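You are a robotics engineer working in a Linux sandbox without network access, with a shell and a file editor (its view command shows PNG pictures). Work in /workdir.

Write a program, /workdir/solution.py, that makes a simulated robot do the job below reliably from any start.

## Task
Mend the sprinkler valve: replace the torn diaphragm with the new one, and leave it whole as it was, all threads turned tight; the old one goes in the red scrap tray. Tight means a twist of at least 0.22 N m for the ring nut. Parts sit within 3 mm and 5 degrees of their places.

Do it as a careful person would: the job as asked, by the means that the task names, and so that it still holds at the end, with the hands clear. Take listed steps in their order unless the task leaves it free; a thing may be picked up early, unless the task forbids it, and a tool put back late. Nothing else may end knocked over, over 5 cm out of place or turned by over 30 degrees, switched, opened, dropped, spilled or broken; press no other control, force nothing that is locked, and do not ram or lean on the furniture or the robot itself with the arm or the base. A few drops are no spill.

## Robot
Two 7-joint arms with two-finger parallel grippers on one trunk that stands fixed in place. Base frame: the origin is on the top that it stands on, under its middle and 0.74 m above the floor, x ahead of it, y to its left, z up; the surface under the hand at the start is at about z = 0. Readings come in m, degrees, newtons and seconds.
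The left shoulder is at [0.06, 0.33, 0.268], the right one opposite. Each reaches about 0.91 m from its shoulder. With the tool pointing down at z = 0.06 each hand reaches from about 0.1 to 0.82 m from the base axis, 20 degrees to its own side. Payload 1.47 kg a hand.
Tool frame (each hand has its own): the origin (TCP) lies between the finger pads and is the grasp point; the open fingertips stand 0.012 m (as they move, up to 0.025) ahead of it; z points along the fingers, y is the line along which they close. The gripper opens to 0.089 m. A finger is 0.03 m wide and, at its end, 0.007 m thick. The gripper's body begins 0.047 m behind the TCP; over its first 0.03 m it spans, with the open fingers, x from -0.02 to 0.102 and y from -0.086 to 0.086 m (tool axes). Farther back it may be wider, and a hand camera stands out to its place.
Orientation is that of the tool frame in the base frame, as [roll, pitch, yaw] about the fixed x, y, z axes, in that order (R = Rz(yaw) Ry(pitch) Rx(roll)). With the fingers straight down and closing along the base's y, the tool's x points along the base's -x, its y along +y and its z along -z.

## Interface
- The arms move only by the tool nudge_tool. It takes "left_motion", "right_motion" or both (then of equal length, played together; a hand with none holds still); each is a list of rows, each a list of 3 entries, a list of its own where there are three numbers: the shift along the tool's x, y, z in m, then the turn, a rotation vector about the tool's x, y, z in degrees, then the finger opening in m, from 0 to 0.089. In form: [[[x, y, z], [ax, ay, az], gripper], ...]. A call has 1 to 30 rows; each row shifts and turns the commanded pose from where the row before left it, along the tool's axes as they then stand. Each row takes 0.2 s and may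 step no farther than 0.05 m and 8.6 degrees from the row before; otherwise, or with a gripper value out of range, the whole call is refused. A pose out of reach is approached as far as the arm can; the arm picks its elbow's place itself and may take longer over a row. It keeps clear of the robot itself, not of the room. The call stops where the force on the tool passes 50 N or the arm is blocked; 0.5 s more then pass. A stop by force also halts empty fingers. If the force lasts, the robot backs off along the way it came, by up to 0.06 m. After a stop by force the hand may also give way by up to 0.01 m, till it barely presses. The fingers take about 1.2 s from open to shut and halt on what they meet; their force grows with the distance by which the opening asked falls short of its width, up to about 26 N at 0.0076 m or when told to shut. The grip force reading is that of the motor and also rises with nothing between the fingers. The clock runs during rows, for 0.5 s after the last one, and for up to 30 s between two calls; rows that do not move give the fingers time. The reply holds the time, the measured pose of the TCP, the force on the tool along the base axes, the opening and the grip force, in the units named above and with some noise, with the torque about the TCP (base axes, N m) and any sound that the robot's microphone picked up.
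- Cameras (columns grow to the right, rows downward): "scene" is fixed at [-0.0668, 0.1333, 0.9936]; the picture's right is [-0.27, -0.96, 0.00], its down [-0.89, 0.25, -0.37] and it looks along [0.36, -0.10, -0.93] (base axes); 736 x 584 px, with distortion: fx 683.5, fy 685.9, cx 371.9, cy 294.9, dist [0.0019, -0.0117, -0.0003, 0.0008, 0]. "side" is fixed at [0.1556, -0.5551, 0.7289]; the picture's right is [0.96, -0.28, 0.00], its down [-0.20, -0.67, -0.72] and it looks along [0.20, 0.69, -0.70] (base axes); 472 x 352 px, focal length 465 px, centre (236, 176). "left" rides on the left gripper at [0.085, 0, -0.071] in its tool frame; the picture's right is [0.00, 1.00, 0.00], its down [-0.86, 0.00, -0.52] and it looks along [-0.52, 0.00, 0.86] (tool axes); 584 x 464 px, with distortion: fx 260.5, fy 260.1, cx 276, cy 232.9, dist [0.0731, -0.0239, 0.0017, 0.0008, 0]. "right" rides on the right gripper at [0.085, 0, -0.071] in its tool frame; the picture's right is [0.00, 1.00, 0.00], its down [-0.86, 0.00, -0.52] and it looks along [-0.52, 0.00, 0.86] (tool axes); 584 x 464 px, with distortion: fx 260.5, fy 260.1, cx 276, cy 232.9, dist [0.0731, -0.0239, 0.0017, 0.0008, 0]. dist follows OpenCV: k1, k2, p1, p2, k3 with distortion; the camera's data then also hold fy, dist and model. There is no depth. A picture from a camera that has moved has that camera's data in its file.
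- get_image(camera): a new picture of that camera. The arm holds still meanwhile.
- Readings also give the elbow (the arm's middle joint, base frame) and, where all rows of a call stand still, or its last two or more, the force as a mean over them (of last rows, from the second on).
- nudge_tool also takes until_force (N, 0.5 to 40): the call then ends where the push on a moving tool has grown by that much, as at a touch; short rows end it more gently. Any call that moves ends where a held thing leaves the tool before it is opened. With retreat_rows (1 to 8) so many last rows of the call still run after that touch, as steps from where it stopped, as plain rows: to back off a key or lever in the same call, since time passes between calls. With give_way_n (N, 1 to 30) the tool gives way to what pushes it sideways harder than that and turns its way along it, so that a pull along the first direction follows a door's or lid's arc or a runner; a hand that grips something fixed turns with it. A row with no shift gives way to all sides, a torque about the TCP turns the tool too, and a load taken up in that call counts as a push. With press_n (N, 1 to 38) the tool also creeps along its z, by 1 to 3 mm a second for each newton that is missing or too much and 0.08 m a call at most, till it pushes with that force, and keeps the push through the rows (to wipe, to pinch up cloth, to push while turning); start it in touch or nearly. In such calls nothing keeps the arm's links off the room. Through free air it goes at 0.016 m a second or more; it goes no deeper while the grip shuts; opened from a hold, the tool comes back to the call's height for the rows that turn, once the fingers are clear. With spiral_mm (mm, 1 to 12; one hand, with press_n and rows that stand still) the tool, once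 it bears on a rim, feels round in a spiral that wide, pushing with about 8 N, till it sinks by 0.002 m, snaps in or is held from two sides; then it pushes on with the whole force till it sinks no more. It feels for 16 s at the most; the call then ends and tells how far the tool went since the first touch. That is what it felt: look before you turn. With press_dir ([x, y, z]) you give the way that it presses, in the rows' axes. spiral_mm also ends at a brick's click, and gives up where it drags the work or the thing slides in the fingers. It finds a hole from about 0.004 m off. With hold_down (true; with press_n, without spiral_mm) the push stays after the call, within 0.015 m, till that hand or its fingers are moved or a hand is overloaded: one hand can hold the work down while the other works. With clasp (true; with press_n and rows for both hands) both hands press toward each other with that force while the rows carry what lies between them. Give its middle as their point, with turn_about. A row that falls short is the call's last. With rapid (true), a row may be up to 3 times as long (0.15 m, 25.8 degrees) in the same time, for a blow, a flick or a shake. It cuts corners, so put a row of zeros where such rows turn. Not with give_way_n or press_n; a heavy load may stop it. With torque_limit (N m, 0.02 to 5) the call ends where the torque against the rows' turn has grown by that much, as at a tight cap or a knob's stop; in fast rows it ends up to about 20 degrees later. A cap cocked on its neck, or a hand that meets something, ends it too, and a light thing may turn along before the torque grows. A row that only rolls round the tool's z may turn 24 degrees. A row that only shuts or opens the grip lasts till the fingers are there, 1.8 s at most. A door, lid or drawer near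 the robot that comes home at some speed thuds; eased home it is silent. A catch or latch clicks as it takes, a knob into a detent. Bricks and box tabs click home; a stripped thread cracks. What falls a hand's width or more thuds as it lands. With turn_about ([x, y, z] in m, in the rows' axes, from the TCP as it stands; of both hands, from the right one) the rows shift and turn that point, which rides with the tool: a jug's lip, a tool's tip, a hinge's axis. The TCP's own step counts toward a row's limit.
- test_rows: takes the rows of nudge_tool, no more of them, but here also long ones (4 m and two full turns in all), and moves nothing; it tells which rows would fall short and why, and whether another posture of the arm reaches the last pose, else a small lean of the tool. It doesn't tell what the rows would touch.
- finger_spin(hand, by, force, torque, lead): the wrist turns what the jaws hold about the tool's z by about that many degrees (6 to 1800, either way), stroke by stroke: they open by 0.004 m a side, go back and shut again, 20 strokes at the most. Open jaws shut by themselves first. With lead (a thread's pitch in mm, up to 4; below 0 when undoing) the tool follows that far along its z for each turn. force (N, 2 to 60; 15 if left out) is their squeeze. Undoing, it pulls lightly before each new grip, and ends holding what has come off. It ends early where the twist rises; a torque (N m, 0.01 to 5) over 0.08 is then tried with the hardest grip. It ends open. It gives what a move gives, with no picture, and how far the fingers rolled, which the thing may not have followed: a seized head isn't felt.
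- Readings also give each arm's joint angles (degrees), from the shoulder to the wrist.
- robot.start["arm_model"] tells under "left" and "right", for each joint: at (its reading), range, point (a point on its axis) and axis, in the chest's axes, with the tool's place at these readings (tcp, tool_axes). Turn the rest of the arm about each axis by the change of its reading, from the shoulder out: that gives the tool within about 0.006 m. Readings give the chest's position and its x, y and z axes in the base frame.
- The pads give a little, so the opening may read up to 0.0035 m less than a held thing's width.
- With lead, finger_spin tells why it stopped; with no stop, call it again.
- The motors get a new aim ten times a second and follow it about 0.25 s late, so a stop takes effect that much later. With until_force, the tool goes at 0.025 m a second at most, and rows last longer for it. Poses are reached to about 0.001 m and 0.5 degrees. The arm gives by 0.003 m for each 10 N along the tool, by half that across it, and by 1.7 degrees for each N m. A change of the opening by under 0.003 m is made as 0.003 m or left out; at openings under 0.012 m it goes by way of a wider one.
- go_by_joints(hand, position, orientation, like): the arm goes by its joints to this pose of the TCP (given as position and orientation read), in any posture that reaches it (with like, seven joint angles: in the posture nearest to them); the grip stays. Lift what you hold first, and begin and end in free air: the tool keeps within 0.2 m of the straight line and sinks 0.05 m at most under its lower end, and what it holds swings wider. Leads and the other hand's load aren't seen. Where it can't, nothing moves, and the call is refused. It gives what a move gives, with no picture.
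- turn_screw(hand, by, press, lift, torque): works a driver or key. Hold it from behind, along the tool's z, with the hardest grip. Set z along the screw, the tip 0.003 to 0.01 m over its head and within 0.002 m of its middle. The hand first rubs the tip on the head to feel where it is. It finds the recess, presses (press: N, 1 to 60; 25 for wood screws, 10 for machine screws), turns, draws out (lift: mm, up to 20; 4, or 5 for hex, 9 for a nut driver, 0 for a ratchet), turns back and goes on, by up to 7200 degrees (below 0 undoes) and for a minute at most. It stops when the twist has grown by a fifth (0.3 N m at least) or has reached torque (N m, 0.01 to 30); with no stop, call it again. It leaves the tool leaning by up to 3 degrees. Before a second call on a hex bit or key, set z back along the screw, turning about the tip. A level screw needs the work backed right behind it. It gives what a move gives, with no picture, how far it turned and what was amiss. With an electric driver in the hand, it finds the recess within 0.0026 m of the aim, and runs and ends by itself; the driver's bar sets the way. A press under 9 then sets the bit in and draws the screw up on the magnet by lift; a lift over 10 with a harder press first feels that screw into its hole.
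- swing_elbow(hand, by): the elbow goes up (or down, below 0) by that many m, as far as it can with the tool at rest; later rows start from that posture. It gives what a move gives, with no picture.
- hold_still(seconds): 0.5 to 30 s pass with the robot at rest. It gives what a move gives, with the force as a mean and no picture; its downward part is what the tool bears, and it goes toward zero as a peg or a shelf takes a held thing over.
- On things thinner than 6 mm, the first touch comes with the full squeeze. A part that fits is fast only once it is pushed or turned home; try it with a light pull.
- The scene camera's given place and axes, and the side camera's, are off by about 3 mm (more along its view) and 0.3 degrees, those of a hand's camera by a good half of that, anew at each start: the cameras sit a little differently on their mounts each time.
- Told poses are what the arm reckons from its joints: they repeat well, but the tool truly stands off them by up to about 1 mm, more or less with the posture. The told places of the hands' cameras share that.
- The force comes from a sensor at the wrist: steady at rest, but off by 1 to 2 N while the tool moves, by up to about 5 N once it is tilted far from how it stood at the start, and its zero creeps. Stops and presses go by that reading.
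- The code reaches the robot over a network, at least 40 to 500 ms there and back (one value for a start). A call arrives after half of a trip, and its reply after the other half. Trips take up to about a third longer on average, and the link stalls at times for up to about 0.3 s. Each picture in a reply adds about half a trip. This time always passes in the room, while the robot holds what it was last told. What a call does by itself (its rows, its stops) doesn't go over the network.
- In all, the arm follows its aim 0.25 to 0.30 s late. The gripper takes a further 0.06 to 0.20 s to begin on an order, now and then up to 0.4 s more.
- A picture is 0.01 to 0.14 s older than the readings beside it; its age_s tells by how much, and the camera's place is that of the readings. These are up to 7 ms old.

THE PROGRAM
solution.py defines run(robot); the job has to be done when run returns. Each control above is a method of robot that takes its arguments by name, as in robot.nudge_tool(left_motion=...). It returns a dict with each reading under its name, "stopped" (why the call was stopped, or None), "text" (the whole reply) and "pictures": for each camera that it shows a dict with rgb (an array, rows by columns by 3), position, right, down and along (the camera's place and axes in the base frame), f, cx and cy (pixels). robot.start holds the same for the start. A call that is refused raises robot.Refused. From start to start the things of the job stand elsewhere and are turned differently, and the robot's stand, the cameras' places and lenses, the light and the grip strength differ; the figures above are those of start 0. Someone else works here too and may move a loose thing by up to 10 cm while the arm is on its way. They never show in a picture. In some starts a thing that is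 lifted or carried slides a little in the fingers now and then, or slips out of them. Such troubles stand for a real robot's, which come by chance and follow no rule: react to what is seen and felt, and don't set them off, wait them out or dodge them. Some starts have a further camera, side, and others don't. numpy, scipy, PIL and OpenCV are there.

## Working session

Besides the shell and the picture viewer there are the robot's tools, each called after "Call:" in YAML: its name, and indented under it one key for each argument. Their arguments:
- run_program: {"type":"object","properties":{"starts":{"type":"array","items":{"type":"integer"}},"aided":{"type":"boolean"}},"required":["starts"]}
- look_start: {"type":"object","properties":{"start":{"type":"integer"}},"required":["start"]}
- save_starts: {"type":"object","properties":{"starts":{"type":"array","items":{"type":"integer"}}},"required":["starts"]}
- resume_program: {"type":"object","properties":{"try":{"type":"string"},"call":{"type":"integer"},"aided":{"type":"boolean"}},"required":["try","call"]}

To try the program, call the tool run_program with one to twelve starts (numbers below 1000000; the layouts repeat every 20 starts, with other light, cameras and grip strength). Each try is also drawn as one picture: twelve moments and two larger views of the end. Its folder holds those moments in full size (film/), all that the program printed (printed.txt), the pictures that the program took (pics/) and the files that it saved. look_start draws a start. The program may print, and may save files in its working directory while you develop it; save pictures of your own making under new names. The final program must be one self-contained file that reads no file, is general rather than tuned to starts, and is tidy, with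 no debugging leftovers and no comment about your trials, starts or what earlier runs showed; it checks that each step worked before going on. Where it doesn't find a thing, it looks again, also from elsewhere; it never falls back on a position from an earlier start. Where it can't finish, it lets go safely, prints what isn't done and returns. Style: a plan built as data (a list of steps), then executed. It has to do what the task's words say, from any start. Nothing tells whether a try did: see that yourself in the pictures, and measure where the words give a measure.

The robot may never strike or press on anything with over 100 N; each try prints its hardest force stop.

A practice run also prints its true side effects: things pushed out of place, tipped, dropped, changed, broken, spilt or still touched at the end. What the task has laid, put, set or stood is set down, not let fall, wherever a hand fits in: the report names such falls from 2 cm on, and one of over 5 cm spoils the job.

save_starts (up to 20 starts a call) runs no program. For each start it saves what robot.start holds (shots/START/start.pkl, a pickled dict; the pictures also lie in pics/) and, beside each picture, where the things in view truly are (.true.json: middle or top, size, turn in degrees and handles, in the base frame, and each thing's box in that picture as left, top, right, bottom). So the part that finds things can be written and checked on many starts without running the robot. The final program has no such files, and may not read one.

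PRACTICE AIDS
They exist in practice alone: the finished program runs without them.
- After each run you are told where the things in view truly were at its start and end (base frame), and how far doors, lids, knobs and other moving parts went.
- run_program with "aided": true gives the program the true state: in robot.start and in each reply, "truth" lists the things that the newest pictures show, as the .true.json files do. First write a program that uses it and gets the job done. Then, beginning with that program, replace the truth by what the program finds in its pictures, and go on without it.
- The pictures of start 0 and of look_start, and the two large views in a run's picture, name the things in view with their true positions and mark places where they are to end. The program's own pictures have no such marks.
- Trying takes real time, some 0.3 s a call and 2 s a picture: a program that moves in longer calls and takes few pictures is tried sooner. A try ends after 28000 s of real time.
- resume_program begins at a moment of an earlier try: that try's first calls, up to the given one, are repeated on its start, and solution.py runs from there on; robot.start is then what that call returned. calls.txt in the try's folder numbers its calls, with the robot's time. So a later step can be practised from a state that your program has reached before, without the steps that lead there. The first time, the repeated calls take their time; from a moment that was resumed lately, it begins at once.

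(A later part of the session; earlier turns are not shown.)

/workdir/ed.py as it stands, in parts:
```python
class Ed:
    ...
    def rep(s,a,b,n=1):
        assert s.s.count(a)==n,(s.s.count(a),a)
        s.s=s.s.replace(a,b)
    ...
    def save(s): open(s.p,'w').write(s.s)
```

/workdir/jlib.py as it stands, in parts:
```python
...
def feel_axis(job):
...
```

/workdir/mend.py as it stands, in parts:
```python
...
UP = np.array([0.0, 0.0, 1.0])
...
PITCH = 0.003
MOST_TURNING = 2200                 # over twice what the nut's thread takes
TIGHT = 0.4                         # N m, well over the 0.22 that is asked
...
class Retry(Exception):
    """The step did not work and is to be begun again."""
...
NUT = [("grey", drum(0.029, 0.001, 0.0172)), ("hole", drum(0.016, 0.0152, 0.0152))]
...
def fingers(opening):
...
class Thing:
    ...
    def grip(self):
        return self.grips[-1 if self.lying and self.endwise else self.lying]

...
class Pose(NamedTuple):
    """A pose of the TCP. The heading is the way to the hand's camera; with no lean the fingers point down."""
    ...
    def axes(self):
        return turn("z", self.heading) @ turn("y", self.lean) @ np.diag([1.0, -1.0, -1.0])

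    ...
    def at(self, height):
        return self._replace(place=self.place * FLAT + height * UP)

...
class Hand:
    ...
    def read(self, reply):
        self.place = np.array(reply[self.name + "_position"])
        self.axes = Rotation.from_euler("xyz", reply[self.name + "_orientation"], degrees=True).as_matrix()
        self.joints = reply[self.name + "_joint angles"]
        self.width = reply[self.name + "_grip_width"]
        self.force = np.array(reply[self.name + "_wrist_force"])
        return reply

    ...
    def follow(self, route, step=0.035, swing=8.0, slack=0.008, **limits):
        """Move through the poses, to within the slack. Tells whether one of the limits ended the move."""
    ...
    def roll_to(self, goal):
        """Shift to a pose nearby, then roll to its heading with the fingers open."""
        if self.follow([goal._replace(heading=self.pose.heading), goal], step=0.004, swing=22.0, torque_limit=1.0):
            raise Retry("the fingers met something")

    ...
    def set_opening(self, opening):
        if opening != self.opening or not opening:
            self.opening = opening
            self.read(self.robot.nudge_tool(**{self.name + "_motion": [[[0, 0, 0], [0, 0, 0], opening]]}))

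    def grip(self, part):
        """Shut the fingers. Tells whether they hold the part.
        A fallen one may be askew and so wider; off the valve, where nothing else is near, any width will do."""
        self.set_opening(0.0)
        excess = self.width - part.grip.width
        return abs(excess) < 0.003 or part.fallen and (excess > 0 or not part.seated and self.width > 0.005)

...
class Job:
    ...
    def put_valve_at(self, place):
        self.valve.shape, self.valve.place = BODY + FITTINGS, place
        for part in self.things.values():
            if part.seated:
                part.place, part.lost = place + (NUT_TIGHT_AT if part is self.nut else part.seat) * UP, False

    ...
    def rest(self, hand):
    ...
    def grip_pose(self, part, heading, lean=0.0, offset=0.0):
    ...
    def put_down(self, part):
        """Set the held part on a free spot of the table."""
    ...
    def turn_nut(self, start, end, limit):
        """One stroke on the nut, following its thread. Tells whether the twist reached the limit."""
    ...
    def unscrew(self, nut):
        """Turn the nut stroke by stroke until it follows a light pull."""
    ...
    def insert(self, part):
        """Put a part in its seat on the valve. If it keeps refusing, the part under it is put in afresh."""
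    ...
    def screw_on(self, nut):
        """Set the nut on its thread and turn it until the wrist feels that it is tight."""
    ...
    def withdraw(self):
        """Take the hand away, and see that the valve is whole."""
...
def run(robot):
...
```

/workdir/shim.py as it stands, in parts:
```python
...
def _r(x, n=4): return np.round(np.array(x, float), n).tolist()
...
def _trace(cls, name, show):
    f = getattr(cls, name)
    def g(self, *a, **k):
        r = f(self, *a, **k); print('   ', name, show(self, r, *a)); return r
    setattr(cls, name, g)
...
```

```bash
cd /workdir && cat $(ls -d runs/* | tail -1)/printed.txt
```

```text
  nut -169 0 ['c-0.17 o-0.19 j0.4/0.1 w58.7']
  nut -79 1 ['c0.17 o0.17 j0.3/0.0 w58.7']
[230.07  70.4    0.  ]
  nut -169 0 ['c0.07 o0.00 j0.1/0.1 w58.7']
  nut -79 0 ['c0.02 o0.02 j0.3/0.1 w58.7']
[230.03  70.47   0.  ]
  nut -169 0 ['c-0.02 o-0.02 j0.2/0.1 w58.7']
  nut -79 0 ['c-0.05 o-0.05 j0.5/0.1 w58.7']
[230.09  70.45   0.  ]
offset (0, 0)
  centre -79 1 ['c0.04 o0.02 j0.1/0.1 w33.7']
  centre -169 25 ['c0.14 o0.14 j0.1/0.0 w33.7', 'c0.16 o0.26 j0.3/0.1 w33.7', 'c-0.64 o-0.64 j1.0/0.0 w33.7', 'c-0.15 o-0.23 j0.1/0.1 w33.7', 'c0.14 o0.14 j0.1/0.1 w33.7', 'c-0.11 o-0.16 j0.1/0.1 w33.7', 'c-0.07 o-0.07 j0.1/0.0 w33.7']
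870:-0.04~0.02/0.02  880:0.14~0.00/0.01  890:0.22~0.02/0.02  894:0.25~0.02/0.08
offset (0.1, 0)
  centre -79 0 ['c-0.10 o-0.10 j0.0/0.1 w33.7']
  centre -169 30 ['c-0.21 o-0.21 j0.1/0.0 w33.7', 'c0.12 o0.06 j0.2/0.1 w33.7', 'c-0.17 o-0.17 j0.1/0.0 w33.7', 'c-0.06 o0.04 j0.1/0.1 w33.7']
870:-0.04~0.01/0.13  880:-0.04~0.01/0.09  890:0.28~0.01/0.02  894:-0.03~0.02/0.01
offset (-0.1, 0)
  centre -79 5 ['c-0.02 o0.02 j1.2/0.7 w33.7']
  centre -169 2 ['c0.06 o0.06 j0.1/0.1 w33.7']
870:0.01~0.00/0.01  880:0.14~0.02/0.03  890:0.21~0.05/0.04  894:0.37~0.01/0.02
offset (0, 0.1)
  centre -79 0 ['c0.10 o0.10 j0.1/0.0 w33.7']
  centre -169 17 ['c-0.01 o-0.01 j0.0/0.1 w33.7']
870:0.05~0.00/0.01  880:0.17~0.00/0.01  890:0.23~0.01/0.01  894:0.36~0.01/0.00
offset (0, -0.1)
  centre -79 0 ['c0.08 o0.06 j0.1/0.1 w33.7']
  centre -169 5 ['c-0.03 o-0.03 j0.2/0.1 w33.7']
870:-0.02~0.02/0.01  880:0.11~0.00/0.01  890:0.26~0.02/0.02  894:0.33~0.02/0.00
offset (0.2, 0)
  centre -79 10 ['c-0.12 o-0.12 j0.1/0.0 w33.7', 'c-0.12 o-0.01 j0.2/0.1 w33.7', 'c0.08 o0.06 j0.4/0.1 w33.7']
  centre -169 1 ['c0.16 o0.16 j0.1/0.1 w33.7', 'c-0.03 o0.06 j0.2/0.1 w33.7']
870:0.00~0.02/0.10  880:0.05~0.01/0.01  890:0.18~0.02/0.01  894:0.30~0.02/0.02
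offset (-0.2, 0)
  centre -79 14 ['c0.12 o0.02 j0.1/0.1 w33.7', 'c0.20 o0.20 j0.1/0.0 w33.7', 'c-0.20 o-0.20 j0.3/0.1 w33.7', 'c0.29 o0.29 j0.7/0.1 w33.7', 'c0.06 o0.06 j0.0/0.0 w33.7']
  centre -169 4 ['c-0.05 o0.04 j0.0/0.1 w33.7']
870:-0.01~0.02/0.01  880:0.08~0.00/0.01  890:0.21~0.01/0.02  894:0.25~0.03/0.01
offset (0, 0.2)
  centre -79 26 ['c0.14 o0.10 j0.1/0.0 w33.7', 'c-0.41 o-0.43 j0.2/0.1 w33.7', 'c0.18 o0.08 j0.2/0.1 w33.7', 'c0.08 o0.08 j0.1/0.1 w33.7']
  centre -169 0 ['c-0.03 o-0.03 j0.1/0.1 w33.7']
870:0.01~0.00/0.01  880:0.08~0.00/0.01  890:0.23~0.02/0.00  894:0.29~0.01/0.00
offset (0, -0.2)
  centre -79 2 ['c0.12 o0.10 j0.1/0.1 w33.7', 'c-0.04 o-0.04 j0.1/0.0 w33.7']
  centre -169 1 ['c0.03 o0.12 j0.2/0.1 w33.7', 'c-0.03 o-0.03 j0.0/0.0 w33.7']
870:0.03~0.03/0.11  880:0.03~0.02/0.07  890:0.02~0.03/0.05  894:-0.01~0.01/0.01
offset (0.3, 0)
  centre -79 20 ['c0.04 o0.16 j0.1/0.1 w33.7', 'c-0.30 o-0.32 j0.4/0.1 w33.7', 'c-0.02 o-0.02 j0.2/0.0 w33.7']
  centre -169 1 ['c-0.07 o-0.07 j0.2/0.1 w33.7']
870:0.06~0.00/0.01  880:0.01~0.01/0.01  890:0.03~0.04/0.06  894:0.04~0.03/0.07
offset (-0.3, 0)
  centre -79 20 ['c-0.15 o-0.15 j0.2/0.0 w33.7', 'c0.25 o0.35 j0.2/0.1 w33.7', 'c-0.18 o-0.18 j0.1/0.1 w33.7', 'c0.12 o0.12 j0.1/0.1 w33.7', 'c-0.03 o-0.03 j0.1/0.0 w33.7']
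  centre -169 8 ['c-0.11 o-0.11 j0.1/0.0 w33.7', 'c0.14 o0.14 j0.1/0.1 w33.7', 'c-0.45 o-0.35 j0.5/0.1 w33.7', 'c-0.09 o-0.06 j0.2/0.0 w33.7']
870:0.06~0.00/0.03  880:0.07~0.00/0.01  890:0.03~0.01/0.01  894:0.22~0.03/0.02
offset (0, 0.3)
  centre -79 27 ['c-0.12 o-0.02 j0.4/0.1 w33.7', 'c0.12 o0.10 j0.1/0.1 w33.7', 'c0.08 o0.08 j0.1/0.1 w33.7']
  centre -169 3 ['c0.12 o0.03 j0.2/0.1 w33.7', 'c0.04 o0.06 j0.0/0.1 w33.7']
870:0.08~0.00/0.00  880:0.10~0.00/0.01  890:0.10~0.00/0.00  894:0.28~0.01/0.00
offset (0, -0.3)
  centre -79 24 ['c0.06 o0.16 j0.3/0.1 w33.7', 'c-0.10 o-0.10 j0.1/0.0 w33.7', 'c-0.18 o-0.21 j0.2/0.1 w33.7', 'c0.14 o0.04 j0.1/0.1 w33.7', 'c0.24 o0.27 j0.5/0.0 w33.7', 'c0.17 o0.27 j0.1/0.1 w33.7', 'c-0.09 o0.03 j0.1/0.9 w33.7']
  centre -169 2 ['c0.06 o0.06 j0.1/0.1 w33.7']
870:0.01~0.03/0.13  880:0.07~0.00/0.04  890:0.05~0.01/0.01  894:0.06~0.00/0.01
offset (0, 0)
  centre -79 23 ['c0.14 o0.12 j0.1/0.1 w33.7', 'c0.21 o0.21 j0.2/0.1 w33.7', 'c0.25 o0.25 j0.5/0.0 w33.7', 'c0.10 o0.10 j0.1/0.1 w33.7']
  centre -169 5 ['c0.14 o0.14 j0.2/0.0 w33.7', 'c0.04 o0.04 j0.2/0.1 w33.7']
870:0.06~0.00/0.01  880:0.04~0.00/0.02  890:0.13~0.00/0.01  894:0.28~0.02/0.01
bonnet [0.23, 0.07, 0.107] y-91 ng nut [0.23, 0.07, 0.083] y-102
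```

```bash
cd /workdir && cat ed.py && cat build.sh && wc -l shim.py && cat > e40.py <<'EOF'
from ed import Ed
e = Ed()
e.rep('''    ("screw_on", "ring nut"),
''', '''    ("screw_on", "ring nut"),
    ("tighten", "ring nut"),
''')
e.rep('''TIGHT = 0.4                         # N m, well over the 0.22 that is asked
NUT_TIGHT_AT = 0.072                # height of the nut's foot when it is home
''', '''TIGHT = 0.3                         # N m, with a margin over the 0.22 that is asked
NUT_TIGHT_AT = 0.072                # height of the nut's foot when it is home
NUT_LOOSE_AT = NUT_TIGHT_AT + PITCH / 2
''')
e.rep('''        "ring nut": Thing(NUT, "grey", nut, tilts=(90, 180), seat=0.080, seated=True),
''', '''        "ring nut": Thing(NUT, "grey", nut, tilts=(90, 180), seat=0.080, seated=True, place=NUT_TIGHT_AT * UP),
''')
e.rep('''                part.place, part.lost = place + (NUT_TIGHT_AT if part is self.nut else part.seat) * UP, False
''', '''                part.place, part.lost = place + (part.place[2] if part is self.nut else part.seat) * UP, False
''')
e.rep('''    def lower(self, goal, beyond=0.03):
''', '''    def off_middle(self, point):
        """How far a point lies from the middle between the fingers, along the line on which they close."""
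        return abs((point - self.place) @ self.axes[:, 1])

    def line_up(self, goal, point, within):
        """Get a point into the middle between the open fingers. The arm ignores tiny steps, so each try is a new run."""
        aside = goal._replace(place=goal.place + 0.003 * goal.axes()[:, 1])
        for _ in range(20):
            if self.off_middle(point) < within:
                break
            self.follow([aside, aside, goal, goal, goal])

    def twist(self):
        """The twist that the hand holds against a thread at rest. The least of several readings discounts judder."""
        return min(self.read(self.robot.hold_still(seconds=0.5))[self.name + "_torque"][2] for _ in range(4))

    def lower(self, goal, beyond=0.03):
''')
e.rep('''    def centre_on_valve(self):
''', '''    def feel_axis(self):
        """Find the valve's axis by gripping the nut from two sides."""
        hand, nut = self.hand, self.nut
        waist, touches = nut.place + 0.012 * UP, []
        for heading in (self.stroke[0] + 90, self.stroke[0]):
            goal = self.grip_pose(nut, heading)
            hand.roll_to(goal.at(hand.pose.place[2]))
            if hand.follow([goal], step=0.004, until_force=6):
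                raise Retry("the fingers did not get down around the nut")
            hand.line_up(goal, waist, 0.00025)
            self.grip_nut()
            touches.append((hand.axes[:2, 1], hand.axes[:, 1] @ (hand.place - waist[2] * UP)))
            hand.set_opening(nut.grip.opening)
        self.put_valve_at(np.append(np.linalg.solve(*map(np.array, zip(*touches))), 0.0))

    def centre_on_valve(self):
''')
e.rep('''        touches = []
        for heading in (first + 90, first):
            goal = self.grip_pose(nut, heading)
            hand.roll_to(goal.at(hand.pose.place[2]))
            if hand.follow([goal], step=0.004, until_force=6) or not hand.grip(nut):
                hand.set_opening(0.08)
                raise Retry("the fingers did not close on the nut")
            touches.append((hand.axes[:2, 1], hand.axes[:2, 1] @ hand.place[:2]))
            hand.set_opening(nut.grip.opening)
        axis = np.linalg.solve(*map(np.array, zip(*touches)))
        self.put_valve_at(np.append(axis, 0.0))
        hand.camera_shift[:2] += np.mean([axes.T @ (axis - place) for place, axes in sightings], axis=0)

''', '''        self.feel_axis()
        axis = self.valve.place[:2]
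        hand.camera_shift[:2] += np.mean([axes.T @ (axis - place) for place, axes in sightings], axis=0)

    def grip_nut(self):
        if not self.hand.grip(self.nut):
            self.hand.set_opening(self.nut.grip.opening)
            raise Retry("the fingers did not close on the nut")

    def enough_strokes(self):
        return range(math.ceil(MOST_TURNING / np.ptp(self.stroke)))

''')
e.rep('''        if not hand.grip(nut):
            hand.set_opening(nut.grip.opening)
            raise Retry("the fingers did not close on the nut")
        goal = self.grip_pose(nut, end)''', '''        self.grip_nut()
        goal = self.grip_pose(nut, end)''')
e.rep('''        for _ in range(math.ceil(MOST_TURNING / (last - first))):
            self.turn_nut(first, last, 1.5)
''', '''        for _ in self.enough_strokes():
            self.turn_nut(first, last, 1.5)
''')
s = e.s
a, b = s.index("    def screw_on(self, nut):"), s.index("    def withdraw(self):")
e.s = s[:a] + '''    def screw_on(self, nut):
        """Set the nut on its thread, unless it is there, and turn it to half a turn short of home."""
        if not nut.seated or nut.place[2] > nut.seat - 0.0005:
            self.insert(nut)
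        first, last = self.stroke
        for _ in self.enough_strokes():
            angle = np.clip(360 * (NUT_LOOSE_AT - nut.place[2]) / PITCH, first - last, last - first)
            if abs(angle) < 20:
                return
            if angle > 0:
                self.turn_nut(first, first + angle, 1.5)
            elif self.turn_nut(last, last + angle, 0.25) and self.hand.twist() > 0.2:
                break
        self.take_nut_off_again()

    def take_nut_off_again(self):
        self.unscrew(self.nut)
        self.put_down(self.nut)
        raise Retry("the nut did not run down its thread")

    def centre_bonnet(self):
        """Pinch the bonnet from two sides, just over the nut, with the valve's axis in the middle of the fingers."""
        hand, opening = self.hand, self.nut.grip.opening
        hand.set_opening(opening)
        self.feel_axis()
        waist = self.valve.place + 0.098 * UP
        for heading in (self.stroke[0], self.stroke[0] + 90):
            goal = Pose(waist + 0.0215 * UP, heading)
            hand.roll_to(goal)
            for _ in range(6):
                hand.line_up(goal, waist, 0.00012)
                hand.set_opening(0.0)
                centred = hand.off_middle(waist) < 0.00012
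                hand.set_opening(opening)
                if centred:
                    break

    def tighten(self, nut):
        """Draw the nut tight. It judders and holds no twist unless the bonnet stands clear in the middle of its bore."""
        self.screw_on(nut)
        self.centre_bonnet()
        first, last = self.stroke
        if not any(self.turn_nut(last, first, 0.25) for _ in self.enough_strokes()):
            self.take_nut_off_again()
        for _ in range(3):
            self.turn_nut(last, last - 15, 0.6)
            twist = self.hand.twist()
            if twist > TIGHT:
                print(f"The nut holds a twist of {twist:.2f} N m.")
                return
        raise Retry("the nut does not hold a steady twist")

''' + s[b:]
e.save()
EOF
python3 e40.py && python3 -c "import mend" && awk 'length > 120 {print FILENAME": "FNR": "length}' mend.py; grep -n "cp\|shim" build.sh; sed -n 1,80p shim.py
```

```text
class Ed:
    def __init__(s,p='mend.py'): s.p=p; s.s=open(p).read()
    def rep(s,a,b,n=1):
        assert s.s.count(a)==n,(s.s.count(a),a)
        s.s=s.s.replace(a,b)
    def span(s,a,b,new):
        assert s.s.count(a)==1,(s.s.count(a),a)
        i=s.s.index(a); j=s.s.index(b,i); s.s=s.s[:i]+new+s.s[j:]
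    def save(s): open(s.p,'w').write(s.s)
cat /workdir/mend.py /workdir/shim.py $1 > /workdir/solution.py && python3 -m py_compile /workdir/solution.py && echo built
70 shim.py
mend.py: 594: 121
mend.py: 1301: 121
1:cat /workdir/mend.py /workdir/shim.py $1 > /workdir/solution.py && python3 -m py_compile /workdir/solution.py && echo built


# ---- debug shim (not part of the final program)
_clean_run = run
def _r(x, n=4): return np.round(np.array(x, float), n).tolist()
class _Spy:
    def __init__(s, robot):
        s.robot, s.start, s.Refused, s.n, s.clock, s.pics, s.truth = robot, robot.start, robot.Refused, 0, 0, 0, {}
    def __getattr__(s, name):
        f = getattr(s.robot, name)
        def call(**k):
            s.n += 1
            try: r = f(**k)
            except Exception as e:
                print('      #%d %s REFUSED %s' % (s.n, name, e)); raise
            s.clock = r.get('clock', s.clock)
            for t in r.get('truth', []):
                if 'centre' in t: s.truth[t['name']] = t
            if name == 'test_rows':
                if 'every row' not in r['text']: print('      #%d test %s' % (s.n, ' '.join(r['text'].split())[:170]))
            elif name == 'get_image':
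                print('      #%d pic %s' % (s.n, k['camera']), [(t['name'][-8:], t['centre'], t['tilt']) for t in r.get('truth', []) if 'centre' in t and t['name'] != 'leaflet'])
            else:
                h = k.get('hand') or ('left' if 'left_motion' in k else 'right')
                rows = k.get(h + '_motion', [])
                ex = [l for l in r['text'].split('\n') if l.strip() and not l.startswith(('clock', 'left', 'right', 'chest', 'stopped', 'truth'))]
                print('      #%d t%.0f %s %dr %s p%s w%.4f F%s Tz%.2f j4,7 %s %s %s' % (s.n, s.clock, h[0], len(rows), {a: b for a, b in k.items() if 'motion' not in a} or '', r[h + '_position'], r[h + '_grip_width'], r[h + '_wrist_force'], r[h + '_torque'][2], [round(r[h + '_joint angles'][i]) for i in (3, 6)], (r['stopped'] or '')[:75], str(ex)[:300] if ex else ''))
            return r
        return call
def _trace(cls, name, show):
    f = getattr(cls, name)
    def g(self, *a, **k):
        r = f(self, *a, **k); print('   ', name, show(self, r, *a)); return r
    setattr(cls, name, g)
def _name(job, t): return [n for n, x in job.things.items() if x is t][0]
def _setup():
    _trace(Job, 'spot', lambda s, r, t, v: (_name(s, t), r, None if t.place is None else _r(t.place)))
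    _trace(Job, 'approach', lambda s, r, *a: r and (s.hand.name, _r(r.place), round(r.heading), round(r.heading - s.hand.outward(r.place)), r.lean))
    _trace(Hand, 'lower', lambda s, r, g, *a: ('gap %.1f' % (1000 * r), 'xy err', _r(1000 * (s.place - g.place)[:2], 1), 'foot', None if s.load_foot is None else _r(1000 * s.load_foot, 1)))
    _trace(Job, 'centre_on_valve', lambda s, r: (s.main.name, _r(s.valve.place), 'cam', _r(1000 * s.main.camera_shift, 1), _r(s.stroke, 0)))
    fit, search = View.fit, View.search
    def fit2(self, *a, **k):
        r = fit(self, *a, **k)
        if not getattr(self, 'busy', 0): print('    fit Q%.2f' % r[0], _r(r[1]), 'shift', _r(1000 * (r[1] - a[1]), 1))
        return r
    def search2(self, thing, *a):
        self.busy = 1; r = search(self, thing, *a); self.busy = 0
        print('    search', thing.colour, [('%.2f' % x[0], _r(x[1], 3), _r(x[2][:, 2], 1)) for x in sorted(r, key=lambda x: -x[0])[:3]]); return r
    View.fit, View.search = fit2, search2
    do = Job.do
    def do2(self, *a):
        print('STEP', a, 'call', self.robot.n, 't', self.robot.clock)
        try: return do(self, *a)
        finally:
            if a[0] in ('centre_on_valve', 'scrap'):
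                cv2.imwrite('map_%s.png' % a[0], cv2.resize(np.uint8(255 * np.sqrt(self.heights(0.0) / 0.28))[::-1, ::-1], None, fx=2, fy=2))
    Job.do = do2
def run(robot):
    import traceback, io, contextlib
    _setup()
    out = io.StringIO()
    try:
        with contextlib.redirect_stdout(out):
            try: _clean_run(_Spy(robot))
            except Exception: print('CRASH', traceback.format_exc())
    finally:
        open('trace.txt', 'w').write(out.getvalue())
        L = out.getvalue().split('\n')
        if 'CRASH' in out.getvalue(): print('\n'.join(L[-8:]))
        else: print('\n'.join(l[:150] for l in L if l and not l.startswith((' ', 'STEP'))))
```

```bash
cd /workdir && cat > e41.py <<'EOF'
from ed import Ed
e = Ed()
e.rep('"""Get a point into the middle between the open fingers. The arm ignores tiny steps, so each try is a new run."""',
      '"""Get a point into the middle between the open fingers. The arm ignores tiny steps, so it takes new runs."""')
e.rep('"""Draw the nut tight. It judders and holds no twist unless the bonnet stands clear in the middle of its bore."""',
      '"""Draw the nut tight. It judders and holds no twist unless the bonnet stands in the middle of its bore."""')
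e.save()
EOF
python3 e41.py && awk 'length > 120 {print FILENAME": "FNR": "length}' mend.py
cat > twtrace.py <<'EOF'
_trace(Hand, 'twist', lambda s, r: 'TWIST %.2f' % r)
_trace(Job, 'feel_axis', lambda s, r: _r(1000 * s.valve.place, 2))
_trace(Hand, 'line_up', lambda s, r, g, p, w: '%.2f' % (1000 * s.off_middle(p)))
_trace(Job, 'turn_nut', lambda s, r, a, b, l: (round(a), round(b), 'got', round(s.hand.pose.heading - a), l, r, round(1000 * s.nut.place[2], 2)))
EOF
sh build.sh twtrace.py
```

```text
built
```

Call:
run_program:
  starts: [259,260,261,262,263,264,265,266,267,268,270,272]

```text
start 259: the program ran to its end; ended at 687 s after 368 calls; force stops 0; side effects: none; picture: runs/084_start259/film.png
truly, at the start (base frame, m): new diaphragm middle [0.369, -0.095, 0.014], turned 77.0 degrees; valve bonnet middle [0.28, 0.07, 0.107], turned -90.0 degrees; ring nut middle [0.28, 0.07, 0.082], turned -90.0 degrees; red scrap tray top [0.172, -0.125, 0.004], turned -45.0 degrees; leaflet middle [0.538, 0.144, 0.133], turned -89.0 degrees; red scrap tray middle [0.172, -0.125, 0.013], turned -45.0 degrees
truly, at the end (base frame, m): new diaphragm middle [0.279, 0.07, 0.084], turned 77.0 degrees; valve bonnet middle [0.28, 0.07, 0.107], turned -90.0 degrees; ring nut middle [0.28, 0.07, 0.082], turned 129.0 degrees; torn diaphragm middle [0.17, -0.126, 0.018], turned -90.0 degrees; red scrap tray top [0.172, -0.125, 0.004], turned -45.0 degrees; leaflet middle [0.538, 0.144, 0.133], turned -89.0 degrees; red scrap tray middle [0.172, -0.125, 0.013], turned -45.0 degrees
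insert new diaphragm: it is not where it was; trying again
tighten ring nut: the nut does not hold a steady twist; trying again
tighten ring nut: the nut does not hold a steady twist; trying again
The nut holds a twist of 0.38 N m.
The valve is mended and tight, and the torn diaphragm is in the scrap tray.

start 260: the program ran to its end; ended at 429 s after 216 calls; force stops 0; side effects: none; picture: runs/084_start260/film.png
truly, at the start (base frame, m): new diaphragm middle [0.185, -0.134, 0.014], turned 113.0 degrees; valve bonnet middle [0.33, 0.12, 0.107], turned -90.0 degrees; ring nut middle [0.33, 0.12, 0.082], turned -90.0 degrees; red scrap tray top [0.201, 0.051, 0.004], turned 56.0 degrees; leaflet middle [0.556, 0.245, 0.133], turned -80.0 degrees; red scrap tray middle [0.201, 0.051, 0.013], turned 56.0 degrees
truly, at the end (base frame, m): new diaphragm middle [0.33, 0.12, 0.084], turned 112.0 degrees; valve bonnet middle [0.33, 0.12, 0.107], turned -91.0 degrees; ring nut middle [0.33, 0.12, 0.082], turned 128.0 degrees; torn diaphragm middle [0.199, 0.052, 0.018], turned -90.0 degrees; red scrap tray top [0.201, 0.051, 0.004], turned 56.0 degrees; red scrap tray middle [0.201, 0.051, 0.013], turned 56.0 degrees; leaflet middle [0.556, 0.245, 0.133], turned -80.0 degrees
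The nut holds a twist of 0.43 N m.
The valve is mended and tight, and the torn diaphragm is in the scrap tray.

start 261: the program ran to its end; ended at 1217 s after 579 calls; force stops 0; side effects: none; picture: runs/084_start261/film.png
truly, at the start (base frame, m): new diaphragm middle [0.081, -0.055, 0.014], turned 25.0 degrees; valve bonnet middle [0.23, 0.02, 0.107], turned -90.0 degrees; ring nut middle [0.23, 0.02, 0.082], turned -90.0 degrees; red scrap tray top [0.29, -0.25, 0.004], turned -90.0 degrees; leaflet middle [0.461, 0.127, 0.133], turned -91.0 degrees; red scrap tray middle [0.29, -0.25, 0.013], turned -90.0 degrees
truly, at the end (base frame, m): new diaphragm middle [0.23, 0.02, 0.084], turned -4.0 degrees; valve bonnet middle [0.23, 0.02, 0.107], turned -93.0 degrees; ring nut middle [0.23, 0.02, 0.082], turned 129.0 degrees; torn diaphragm middle [0.29, -0.249, 0.018], turned -89.0 degrees; red scrap tray top [0.29, -0.25, 0.004], turned -90.0 degrees; leaflet middle [0.461, 0.127, 0.133], turned -91.0 degrees; red scrap tray middle [0.29, -0.25, 0.013], turned -90.0 degrees
insert new diaphragm: it is not where it was; trying again
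insert new diaphragm: it has to be taken anew, straight and by the main hand; trying again
tighten ring nut: the nut does not hold a steady twist; trying again
tighten ring nut: the nut does not hold a steady twist; trying again
tighten ring nut: the nut does not hold a steady twist; trying again
tighten ring nut: the nut does not hold a steady twist; trying again
tighten ring nut: the nut does not hold a steady twist; trying again
The nut holds a twist of 0.50 N m.
The valve is mended and tight, and the torn diaphragm is in the scrap tray.

start 262: the program ran to its end; ended at 1844 s after 1134 calls; force stops 0; side effects: none; picture: runs/084_start262/film.png
truly, at the start (base frame, m): new diaphragm middle [0.188, -0.1, 0.014], turned 41.0 degrees; valve bonnet middle [0.38, 0.12, 0.107], turned -90.0 degrees; ring nut middle [0.38, 0.12, 0.082], turned -90.0 degrees; red scrap tray top [0.325, -0.149, 0.004], turned -165.0 degrees; red scrap tray middle [0.325, -0.149, 0.013], turned -165.0 degrees; leaflet middle [0.624, 0.082, 0.133], turned -106.0 degrees
truly, at the end (base frame, m): new diaphragm middle [0.38, 0.12, 0.084], turned 40.0 degrees; valve bonnet middle [0.38, 0.12, 0.107], turned -146.0 degrees; ring nut middle [0.38, 0.12, 0.082], turned 121.0 degrees; torn diaphragm middle [0.325, -0.149, 0.018], turned -91.0 degrees; red scrap tray top [0.325, -0.15, 0.004], turned -165.0 degrees; leaflet middle [0.624, 0.082, 0.133], turned -106.0 degrees; red scrap tray middle [0.325, -0.15, 0.013], turned -165.0 degrees
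set aside bonnet: it slipped out of the fingers; trying again
insert bonnet: it has to be taken anew, straight and by the main hand; trying again
tighten ring nut: the nut does not hold a steady twist; trying again
tighten ring nut: the nut does not hold a steady twist; trying again
tighten ring nut: the nut does not hold a steady twist; trying again
tighten ring nut: the nut does not hold a steady twist; trying again
tighten ring nut: the nut does not hold a steady twist; trying again
tighten ring nut: the nut does not hold a steady twist; trying again
tighten ring nut: the nut does not hold a steady twist; trying again
tighten ring nut: the nut does not hold a steady twist; trying again
tighten ring nut: the nut does not hold a steady twist; trying again
tighten ring nut: the nut does not hold a steady twist; trying again
tighten ring nut: the nut does not hold a steady twist; trying again
tighten ring nut: the nut does not hold a steady twist; trying again
tighten ring nut: the nut does not hold a steady twist; trying again
tighten ring nut: the nut does not hold a steady twist; trying again
tighten ring nut: the nut does not hold a steady twist; trying again
tighten ring nut: the nut does not hold a steady twist; trying again
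Stopped at 'tighten ring nut': the nut does not hold a steady twist.
Not done: tighten ring nut, withdraw.

start 263: the program ran to its end; ended at 1903 s after 1256 calls; force stops 0; side effects: none; picture: runs/084_start263/film.png
truly, at the start (base frame, m): new diaphragm middle [0.126, -0.197, 0.014], turned 17.0 degrees; valve bonnet middle [0.23, 0.12, 0.107], turned -90.0 degrees; ring nut middle [0.23, 0.12, 0.082], turned -90.0 degrees; red scrap tray top [0.127, 0.087, 0.004], turned -96.0 degrees; leaflet middle [0.464, 0.17, 0.133], turned -94.0 degrees
truly, at the end (base frame, m): new diaphragm middle [0.23, 0.12, 0.084], turned 18.0 degrees; valve bonnet middle [0.23, 0.12, 0.107], turned -91.0 degrees; ring nut middle [0.23, 0.12, 0.082], turned 76.0 degrees; torn diaphragm middle [0.127, 0.088, 0.018], turned -91.0 degrees; red scrap tray top [0.127, 0.087, 0.004], turned -96.0 degrees; red scrap tray middle [0.127, 0.087, 0.013], turned -96.0 degrees; leaflet middle [0.464, 0.17, 0.133], turned -94.0 degrees
insert new diaphragm: it is not where it was; trying again
insert new diaphragm: the arm did not get where it was sent; trying again
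insert new diaphragm: the arm did not get where it was sent; trying again
insert new diaphragm: it has to be taken anew, straight and by the main hand; trying again
tighten ring nut: the nut does not hold a steady twist; trying again
tighten ring nut: the nut does not hold a steady twist; trying again
tighten ring nut: the nut does not hold a steady twist; trying again
tighten ring nut: the nut does not hold a steady twist; trying again
tighten ring nut: the nut does not hold a steady twist; trying again
tighten ring nut: the nut does not hold a steady twist; trying again
tighten ring nut: the nut does not hold a steady twist; trying again
tighten ring nut: the nut does not hold a steady twist; trying again
tighten ring nut: the nut does not hold a steady twist; trying again
tighten ring nut: the nut does not hold a steady twist; trying again
tighten ring nut: the nut does not hold a steady twist; trying again
tighten ring nut: the nut does not hold a steady twist; trying again
tighten ring nut: the nut does not hold a steady twist; trying again
tighten ring nut: the nut does not hold a steady twist; trying again
tighten ring nut: the nut does not hold a steady twist; trying again
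tighten ring nut: the nut does not hold a steady twist; trying again
Stopped at 'tighten ring nut': the nut does not hold a steady twist.
Not done: tighten ring nut, withdraw.

start 264: the program ran to its end; ended at 2184 s after 1273 calls; force stops 0; side effects: none; picture: runs/084_start264/film.png
truly, at the start (base frame, m): new diaphragm middle [0.143, 0.032, 0.014], turned -53.0 degrees; valve bonnet middle [0.23, 0.07, 0.107], turned -90.0 degrees; ring nut middle [0.23, 0.07, 0.082], turned -90.0 degrees; red scrap tray top [0.171, -0.208, 0.004], turned 108.0 degrees; leaflet middle [0.451, -0.006, 0.133], turned -108.0 degrees; red scrap tray middle [0.171, -0.208, 0.013], turned 108.0 degrees
truly, at the end (base frame, m): new diaphragm middle [0.23, 0.07, 0.084], turned -53.0 degrees; valve bonnet middle [0.23, 0.07, 0.107], turned -89.0 degrees; ring nut middle [0.23, 0.07, 0.082], turned 77.0 degrees; torn diaphragm middle [0.171, -0.208, 0.018], turned -89.0 degrees; red scrap tray top [0.171, -0.209, 0.004], turned 108.0 degrees; leaflet middle [0.451, -0.006, 0.133], turned -108.0 degrees; red scrap tray middle [0.171, -0.209, 0.013], turned 108.0 degrees
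tighten ring nut: the nut does not hold a steady twist; trying again
tighten ring nut: the nut does not hold a steady twist; trying again
tighten ring nut: the nut does not hold a steady twist; trying again
tighten ring nut: the nut does not hold a steady twist; trying again
tighten ring nut: the nut does not hold a steady twist; trying again
tighten ring nut: the nut does not hold a steady twist; trying again
tighten ring nut: the nut does not hold a steady twist; trying again
tighten ring nut: the nut does not hold a steady twist; trying again
tighten ring nut: the nut does not hold a steady twist; trying again
tighten ring nut: the nut does not hold a steady twist; trying again
tighten ring nut: the nut does not hold a steady twist; trying again
tighten ring nut: the nut does not hold a steady twist; trying again
tighten ring nut: the nut does not hold a steady twist; trying again
tighten ring nut: the nut does not hold a steady twist; trying again
tighten ring nut: the nut does not hold a steady twist; trying again
tighten ring nut: the nut does not hold a steady twist; trying again
Stopped at 'tighten ring nut': the nut does not hold a steady twist.
Not done: tighten ring nut, withdraw.

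start 265: the program ran to its end; ended at 1683 s after 961 calls; force stops 0; side effects: none; picture: runs/084_start265/film.png
truly, at the start (base frame, m): new diaphragm middle [0.184, -0.094, 0.014], turned 170.0 degrees; valve bonnet middle [0.38, 0.12, 0.107], turned -90.0 degrees; ring nut middle [0.38, 0.12, 0.082], turned -90.0 degrees; red scrap tray top [0.4, -0.074, 0.004], turned 8.0 degrees; red scrap tray middle [0.4, -0.074, 0.013], turned 8.0 degrees; leaflet middle [0.604, 0.171, 0.133], turned -85.0 degrees
truly, at the end (base frame, m): new diaphragm middle [0.38, 0.12, 0.084], turned 177.0 degrees; valve bonnet middle [0.38, 0.12, 0.107], turned -92.0 degrees; ring nut middle [0.38, 0.12, 0.082], turned 110.0 degrees; torn diaphragm middle [0.401, -0.075, 0.018], turned -90.0 degrees; red scrap tray top [0.4, -0.074, 0.004], turned 8.0 degrees; leaflet middle [0.604, 0.171, 0.133], turned -85.0 degrees; red scrap tray middle [0.4, -0.074, 0.013], turned 8.0 degrees
insert new diaphragm: it is not where it was; trying again
insert new diaphragm: it is not between the fingers; trying again
insert new diaphragm: it has to be taken anew, straight and by the main hand; trying again
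tighten ring nut: the nut does not hold a steady twist; trying again
tighten ring nut: the nut does not hold a steady twist; trying again
tighten ring nut: the nut does not hold a steady twist; trying again
tighten ring nut: the nut does not hold a steady twist; trying again
tighten ring nut: the nut does not hold a steady twist; trying again
tighten ring nut: the nut does not hold a steady twist; trying again
tighten ring nut: the nut does not hold a steady twist; trying again
tighten ring nut: the nut does not hold a steady twist; trying again
tighten ring nut: the nut does not hold a steady twist; trying again
tighten ring nut: the nut does not hold a steady twist; trying again
tighten ring nut: the nut does not hold a steady twist; trying again
tighten ring nut: the nut does not hold a steady twist; trying again
The nut holds a twist of 0.56 N m.
The valve is mended and tight, and the torn diaphragm is in the scrap tray.

start 266: the program ran to its end; ended at 570 s after 279 calls; force stops 0; side effects: none; picture: runs/084_start266/film.png
truly, at the start (base frame, m): new diaphragm middle [0.167, -0.023, 0.014], turned 138.0 degrees; valve bonnet middle [0.33, 0.12, 0.107], turned -90.0 degrees; ring nut middle [0.33, 0.12, 0.082], turned -90.0 degrees; red scrap tray top [0.346, -0.134, 0.004], turned 97.0 degrees; leaflet middle [0.557, 0.237, 0.133], turned -94.0 degrees; red scrap tray middle [0.346, -0.134, 0.013], turned 97.0 degrees
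truly, at the end (base frame, m): new diaphragm middle [0.33, 0.12, 0.084], turned 139.0 degrees; valve bonnet middle [0.33, 0.12, 0.107], turned -91.0 degrees; ring nut middle [0.33, 0.12, 0.082], turned 129.0 degrees; torn diaphragm middle [0.346, -0.134, 0.018], turned -90.0 degrees; red scrap tray top [0.346, -0.134, 0.004], turned 97.0 degrees; leaflet middle [0.557, 0.237, 0.133], turned -94.0 degrees; red scrap tray middle [0.346, -0.134, 0.013], turned 97.0 degrees
tighten ring nut: the nut does not hold a steady twist; trying again
The nut holds a twist of 0.37 N m.
The valve is mended and tight, and the torn diaphragm is in the scrap tray.

start 267: the program ran to its end; ended at 973 s after 561 calls; force stops 0; side effects: none; picture: runs/084_start267/film.png
truly, at the start (base frame, m): new diaphragm middle [0.245, -0.023, 0.014], turned -110.0 degrees; valve bonnet middle [0.23, 0.17, 0.107], turned -90.0 degrees; ring nut middle [0.23, 0.17, 0.082], turned -90.0 degrees; red scrap tray top [0.114, -0.119, 0.004], turned -9.0 degrees; leaflet middle [0.475, 0.085, 0.133], turned -73.0 degrees
truly, at the end (base frame, m): new diaphragm middle [0.23, 0.17, 0.084], turned -111.0 degrees; valve bonnet middle [0.23, 0.17, 0.107], turned -94.0 degrees; ring nut middle [0.23, 0.17, 0.082], turned 130.0 degrees; torn diaphragm middle [0.116, -0.119, 0.018], turned -110.0 degrees; red scrap tray top [0.114, -0.12, 0.004], turned -9.0 degrees; leaflet middle [0.475, 0.085, 0.133], turned -73.0 degrees; red scrap tray middle [0.114, -0.12, 0.013], turned -9.0 degrees
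insert spring: it is not where it was; trying again
tighten ring nut: the nut does not hold a steady twist; trying again
tighten ring nut: the nut does not hold a steady twist; trying again
tighten ring nut: the nut does not hold a steady twist; trying again
tighten ring nut: the nut does not hold a steady twist; trying again
tighten ring nut: the nut does not hold a steady twist; trying again
tighten ring nut: the nut does not hold a steady twist; trying again
The nut holds a twist of 0.56 N m.
The valve is mended and tight, and the torn diaphragm is in the scrap tray.

start 268: the program ran to its end; ended at 2235 s after 1195 calls; force stops 0; side effects: none; picture: runs/084_start268/film.png
truly, at the start (base frame, m): new diaphragm middle [0.231, -0.328, 0.014], turned -93.0 degrees; valve bonnet middle [0.23, 0.07, 0.107], turned -90.0 degrees; ring nut middle [0.23, 0.07, 0.082], turned -90.0 degrees; red scrap tray top [0.258, -0.146, 0.004], turned -6.0 degrees; leaflet middle [0.485, 0.102, 0.133], turned -99.0 degrees; red scrap tray middle [0.258, -0.146, 0.013], turned -6.0 degrees
truly, at the end (base frame, m): valve bonnet middle [0.23, 0.07, 0.107], turned -94.0 degrees; ring nut middle [0.23, 0.07, 0.082], turned 135.0 degrees; torn diaphragm middle [0.258, -0.147, 0.018], turned -89.0 degrees; red scrap tray top [0.258, -0.146, 0.004], turned -6.0 degrees; leaflet middle [0.485, 0.102, 0.133], turned -99.0 degrees; red scrap tray middle [0.258, -0.146, 0.013], turned -6.0 degrees
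insert new diaphragm: it is not where it was; trying again
insert bonnet: it slipped out of the fingers; trying again
insert bonnet: the fingers did not get hold of it; trying again
insert bonnet: it has to be taken anew, straight and by the main hand; trying again
screw on ring nut: it is not where it was; trying again
tighten ring nut: the nut does not hold a steady twist; trying again
tighten ring nut: the nut does not hold a steady twist; trying again
tighten ring nut: the nut does not hold a steady twist; trying again
tighten ring nut: the nut does not hold a steady twist; trying again
tighten ring nut: the nut does not hold a steady twist; trying again
tighten ring nut: the nut does not hold a steady twist; trying again
tighten ring nut: the nut does not hold a steady twist; trying again
tighten ring nut: the nut does not hold a steady twist; trying again
tighten ring nut: the nut does not hold a steady twist; trying again
tighten ring nut: the nut does not hold a steady twist; trying again
tighten ring nut: the nut does not hold a steady twist; trying again
tighten ring nut: the nut does not hold a steady twist; trying again
tighten ring nut: the nut does not hold a steady twist; trying again
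tighten ring nut: the nut does not hold a steady twist; trying again
tighten ring nut: the nut does not hold a steady twist; trying again
tighten ring nut: the nut does not hold a steady twist; trying again
Stopped at 'tighten ring nut': the nut does not hold a steady twist.
Not done: tighten ring nut, withdraw.

start 270: the program ran to its end; ended at 474 s after 260 calls; force stops 0; side effects: none; picture: runs/084_start270/film.png
truly, at the start (base frame, m): new diaphragm middle [0.089, -0.048, 0.014], turned 15.0 degrees; valve bonnet middle [0.23, 0.17, 0.107], turned -90.0 degrees; ring nut middle [0.23, 0.17, 0.082], turned -90.0 degrees; red scrap tray top [0.202, -0.103, 0.004], turned 90.0 degrees; leaflet middle [0.453, 0.2, 0.133], turned -76.0 degrees
truly, at the end (base frame, m): new diaphragm middle [0.23, 0.17, 0.084], turned 16.0 degrees; valve bonnet middle [0.23, 0.17, 0.107], turned -91.0 degrees; ring nut middle [0.23, 0.17, 0.082], turned 97.0 degrees; torn diaphragm middle [0.202, -0.103, 0.018], turned -91.0 degrees; red scrap tray top [0.202, -0.103, 0.004], turned 90.0 degrees; leaflet middle [0.453, 0.2, 0.133], turned -76.0 degrees; red scrap tray middle [0.202, -0.103, 0.013], turned 90.0 degrees
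insert new diaphragm: it has to be taken anew, straight and by the main hand; trying again
The nut holds a twist of 0.49 N m.
The valve is mended and tight, and the torn diaphragm is in the scrap tray.

start 272: the program ran to its end; ended at 729 s after 401 calls; force stops 0; side effects: none; picture: runs/084_start272/film.png
truly, at the start (base frame, m): new diaphragm middle [0.327, 0.154, 0.014], turned -153.0 degrees; valve bonnet middle [0.23, 0.22, 0.107], turned -90.0 degrees; ring nut middle [0.23, 0.22, 0.082], turned -90.0 degrees; red scrap tray top [0.29, -0.05, 0.004], turned -90.0 degrees; leaflet middle [0.513, 0.301, 0.133], turned -86.0 degrees; red scrap tray middle [0.29, -0.05, 0.013], turned -90.0 degrees
truly, at the end (base frame, m): new diaphragm middle [0.23, 0.22, 0.084], turned -153.0 degrees; valve bonnet middle [0.23, 0.22, 0.107], turned -91.0 degrees; ring nut middle [0.23, 0.22, 0.082], turned 113.0 degrees; torn diaphragm middle [0.292, -0.049, 0.018], turned -90.0 degrees; red scrap tray top [0.291, -0.049, 0.004], turned -90.0 degrees; leaflet middle [0.513, 0.301, 0.133], turned -86.0 degrees; red scrap tray middle [0.291, -0.049, 0.013], turned -90.0 degrees
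insert spring: it is not between the fingers; trying again
insert spring: the fingers did not get hold of it; trying again
insert spring: it has to be taken anew, straight and by the main hand; trying again
tighten ring nut: the nut does not hold a steady twist; trying again
tighten ring nut: the nut does not hold a steady twist; trying again
The nut holds a twist of 0.48 N m.
The valve is mended and tight, and the torn diaphragm is in the scrap tray.
```

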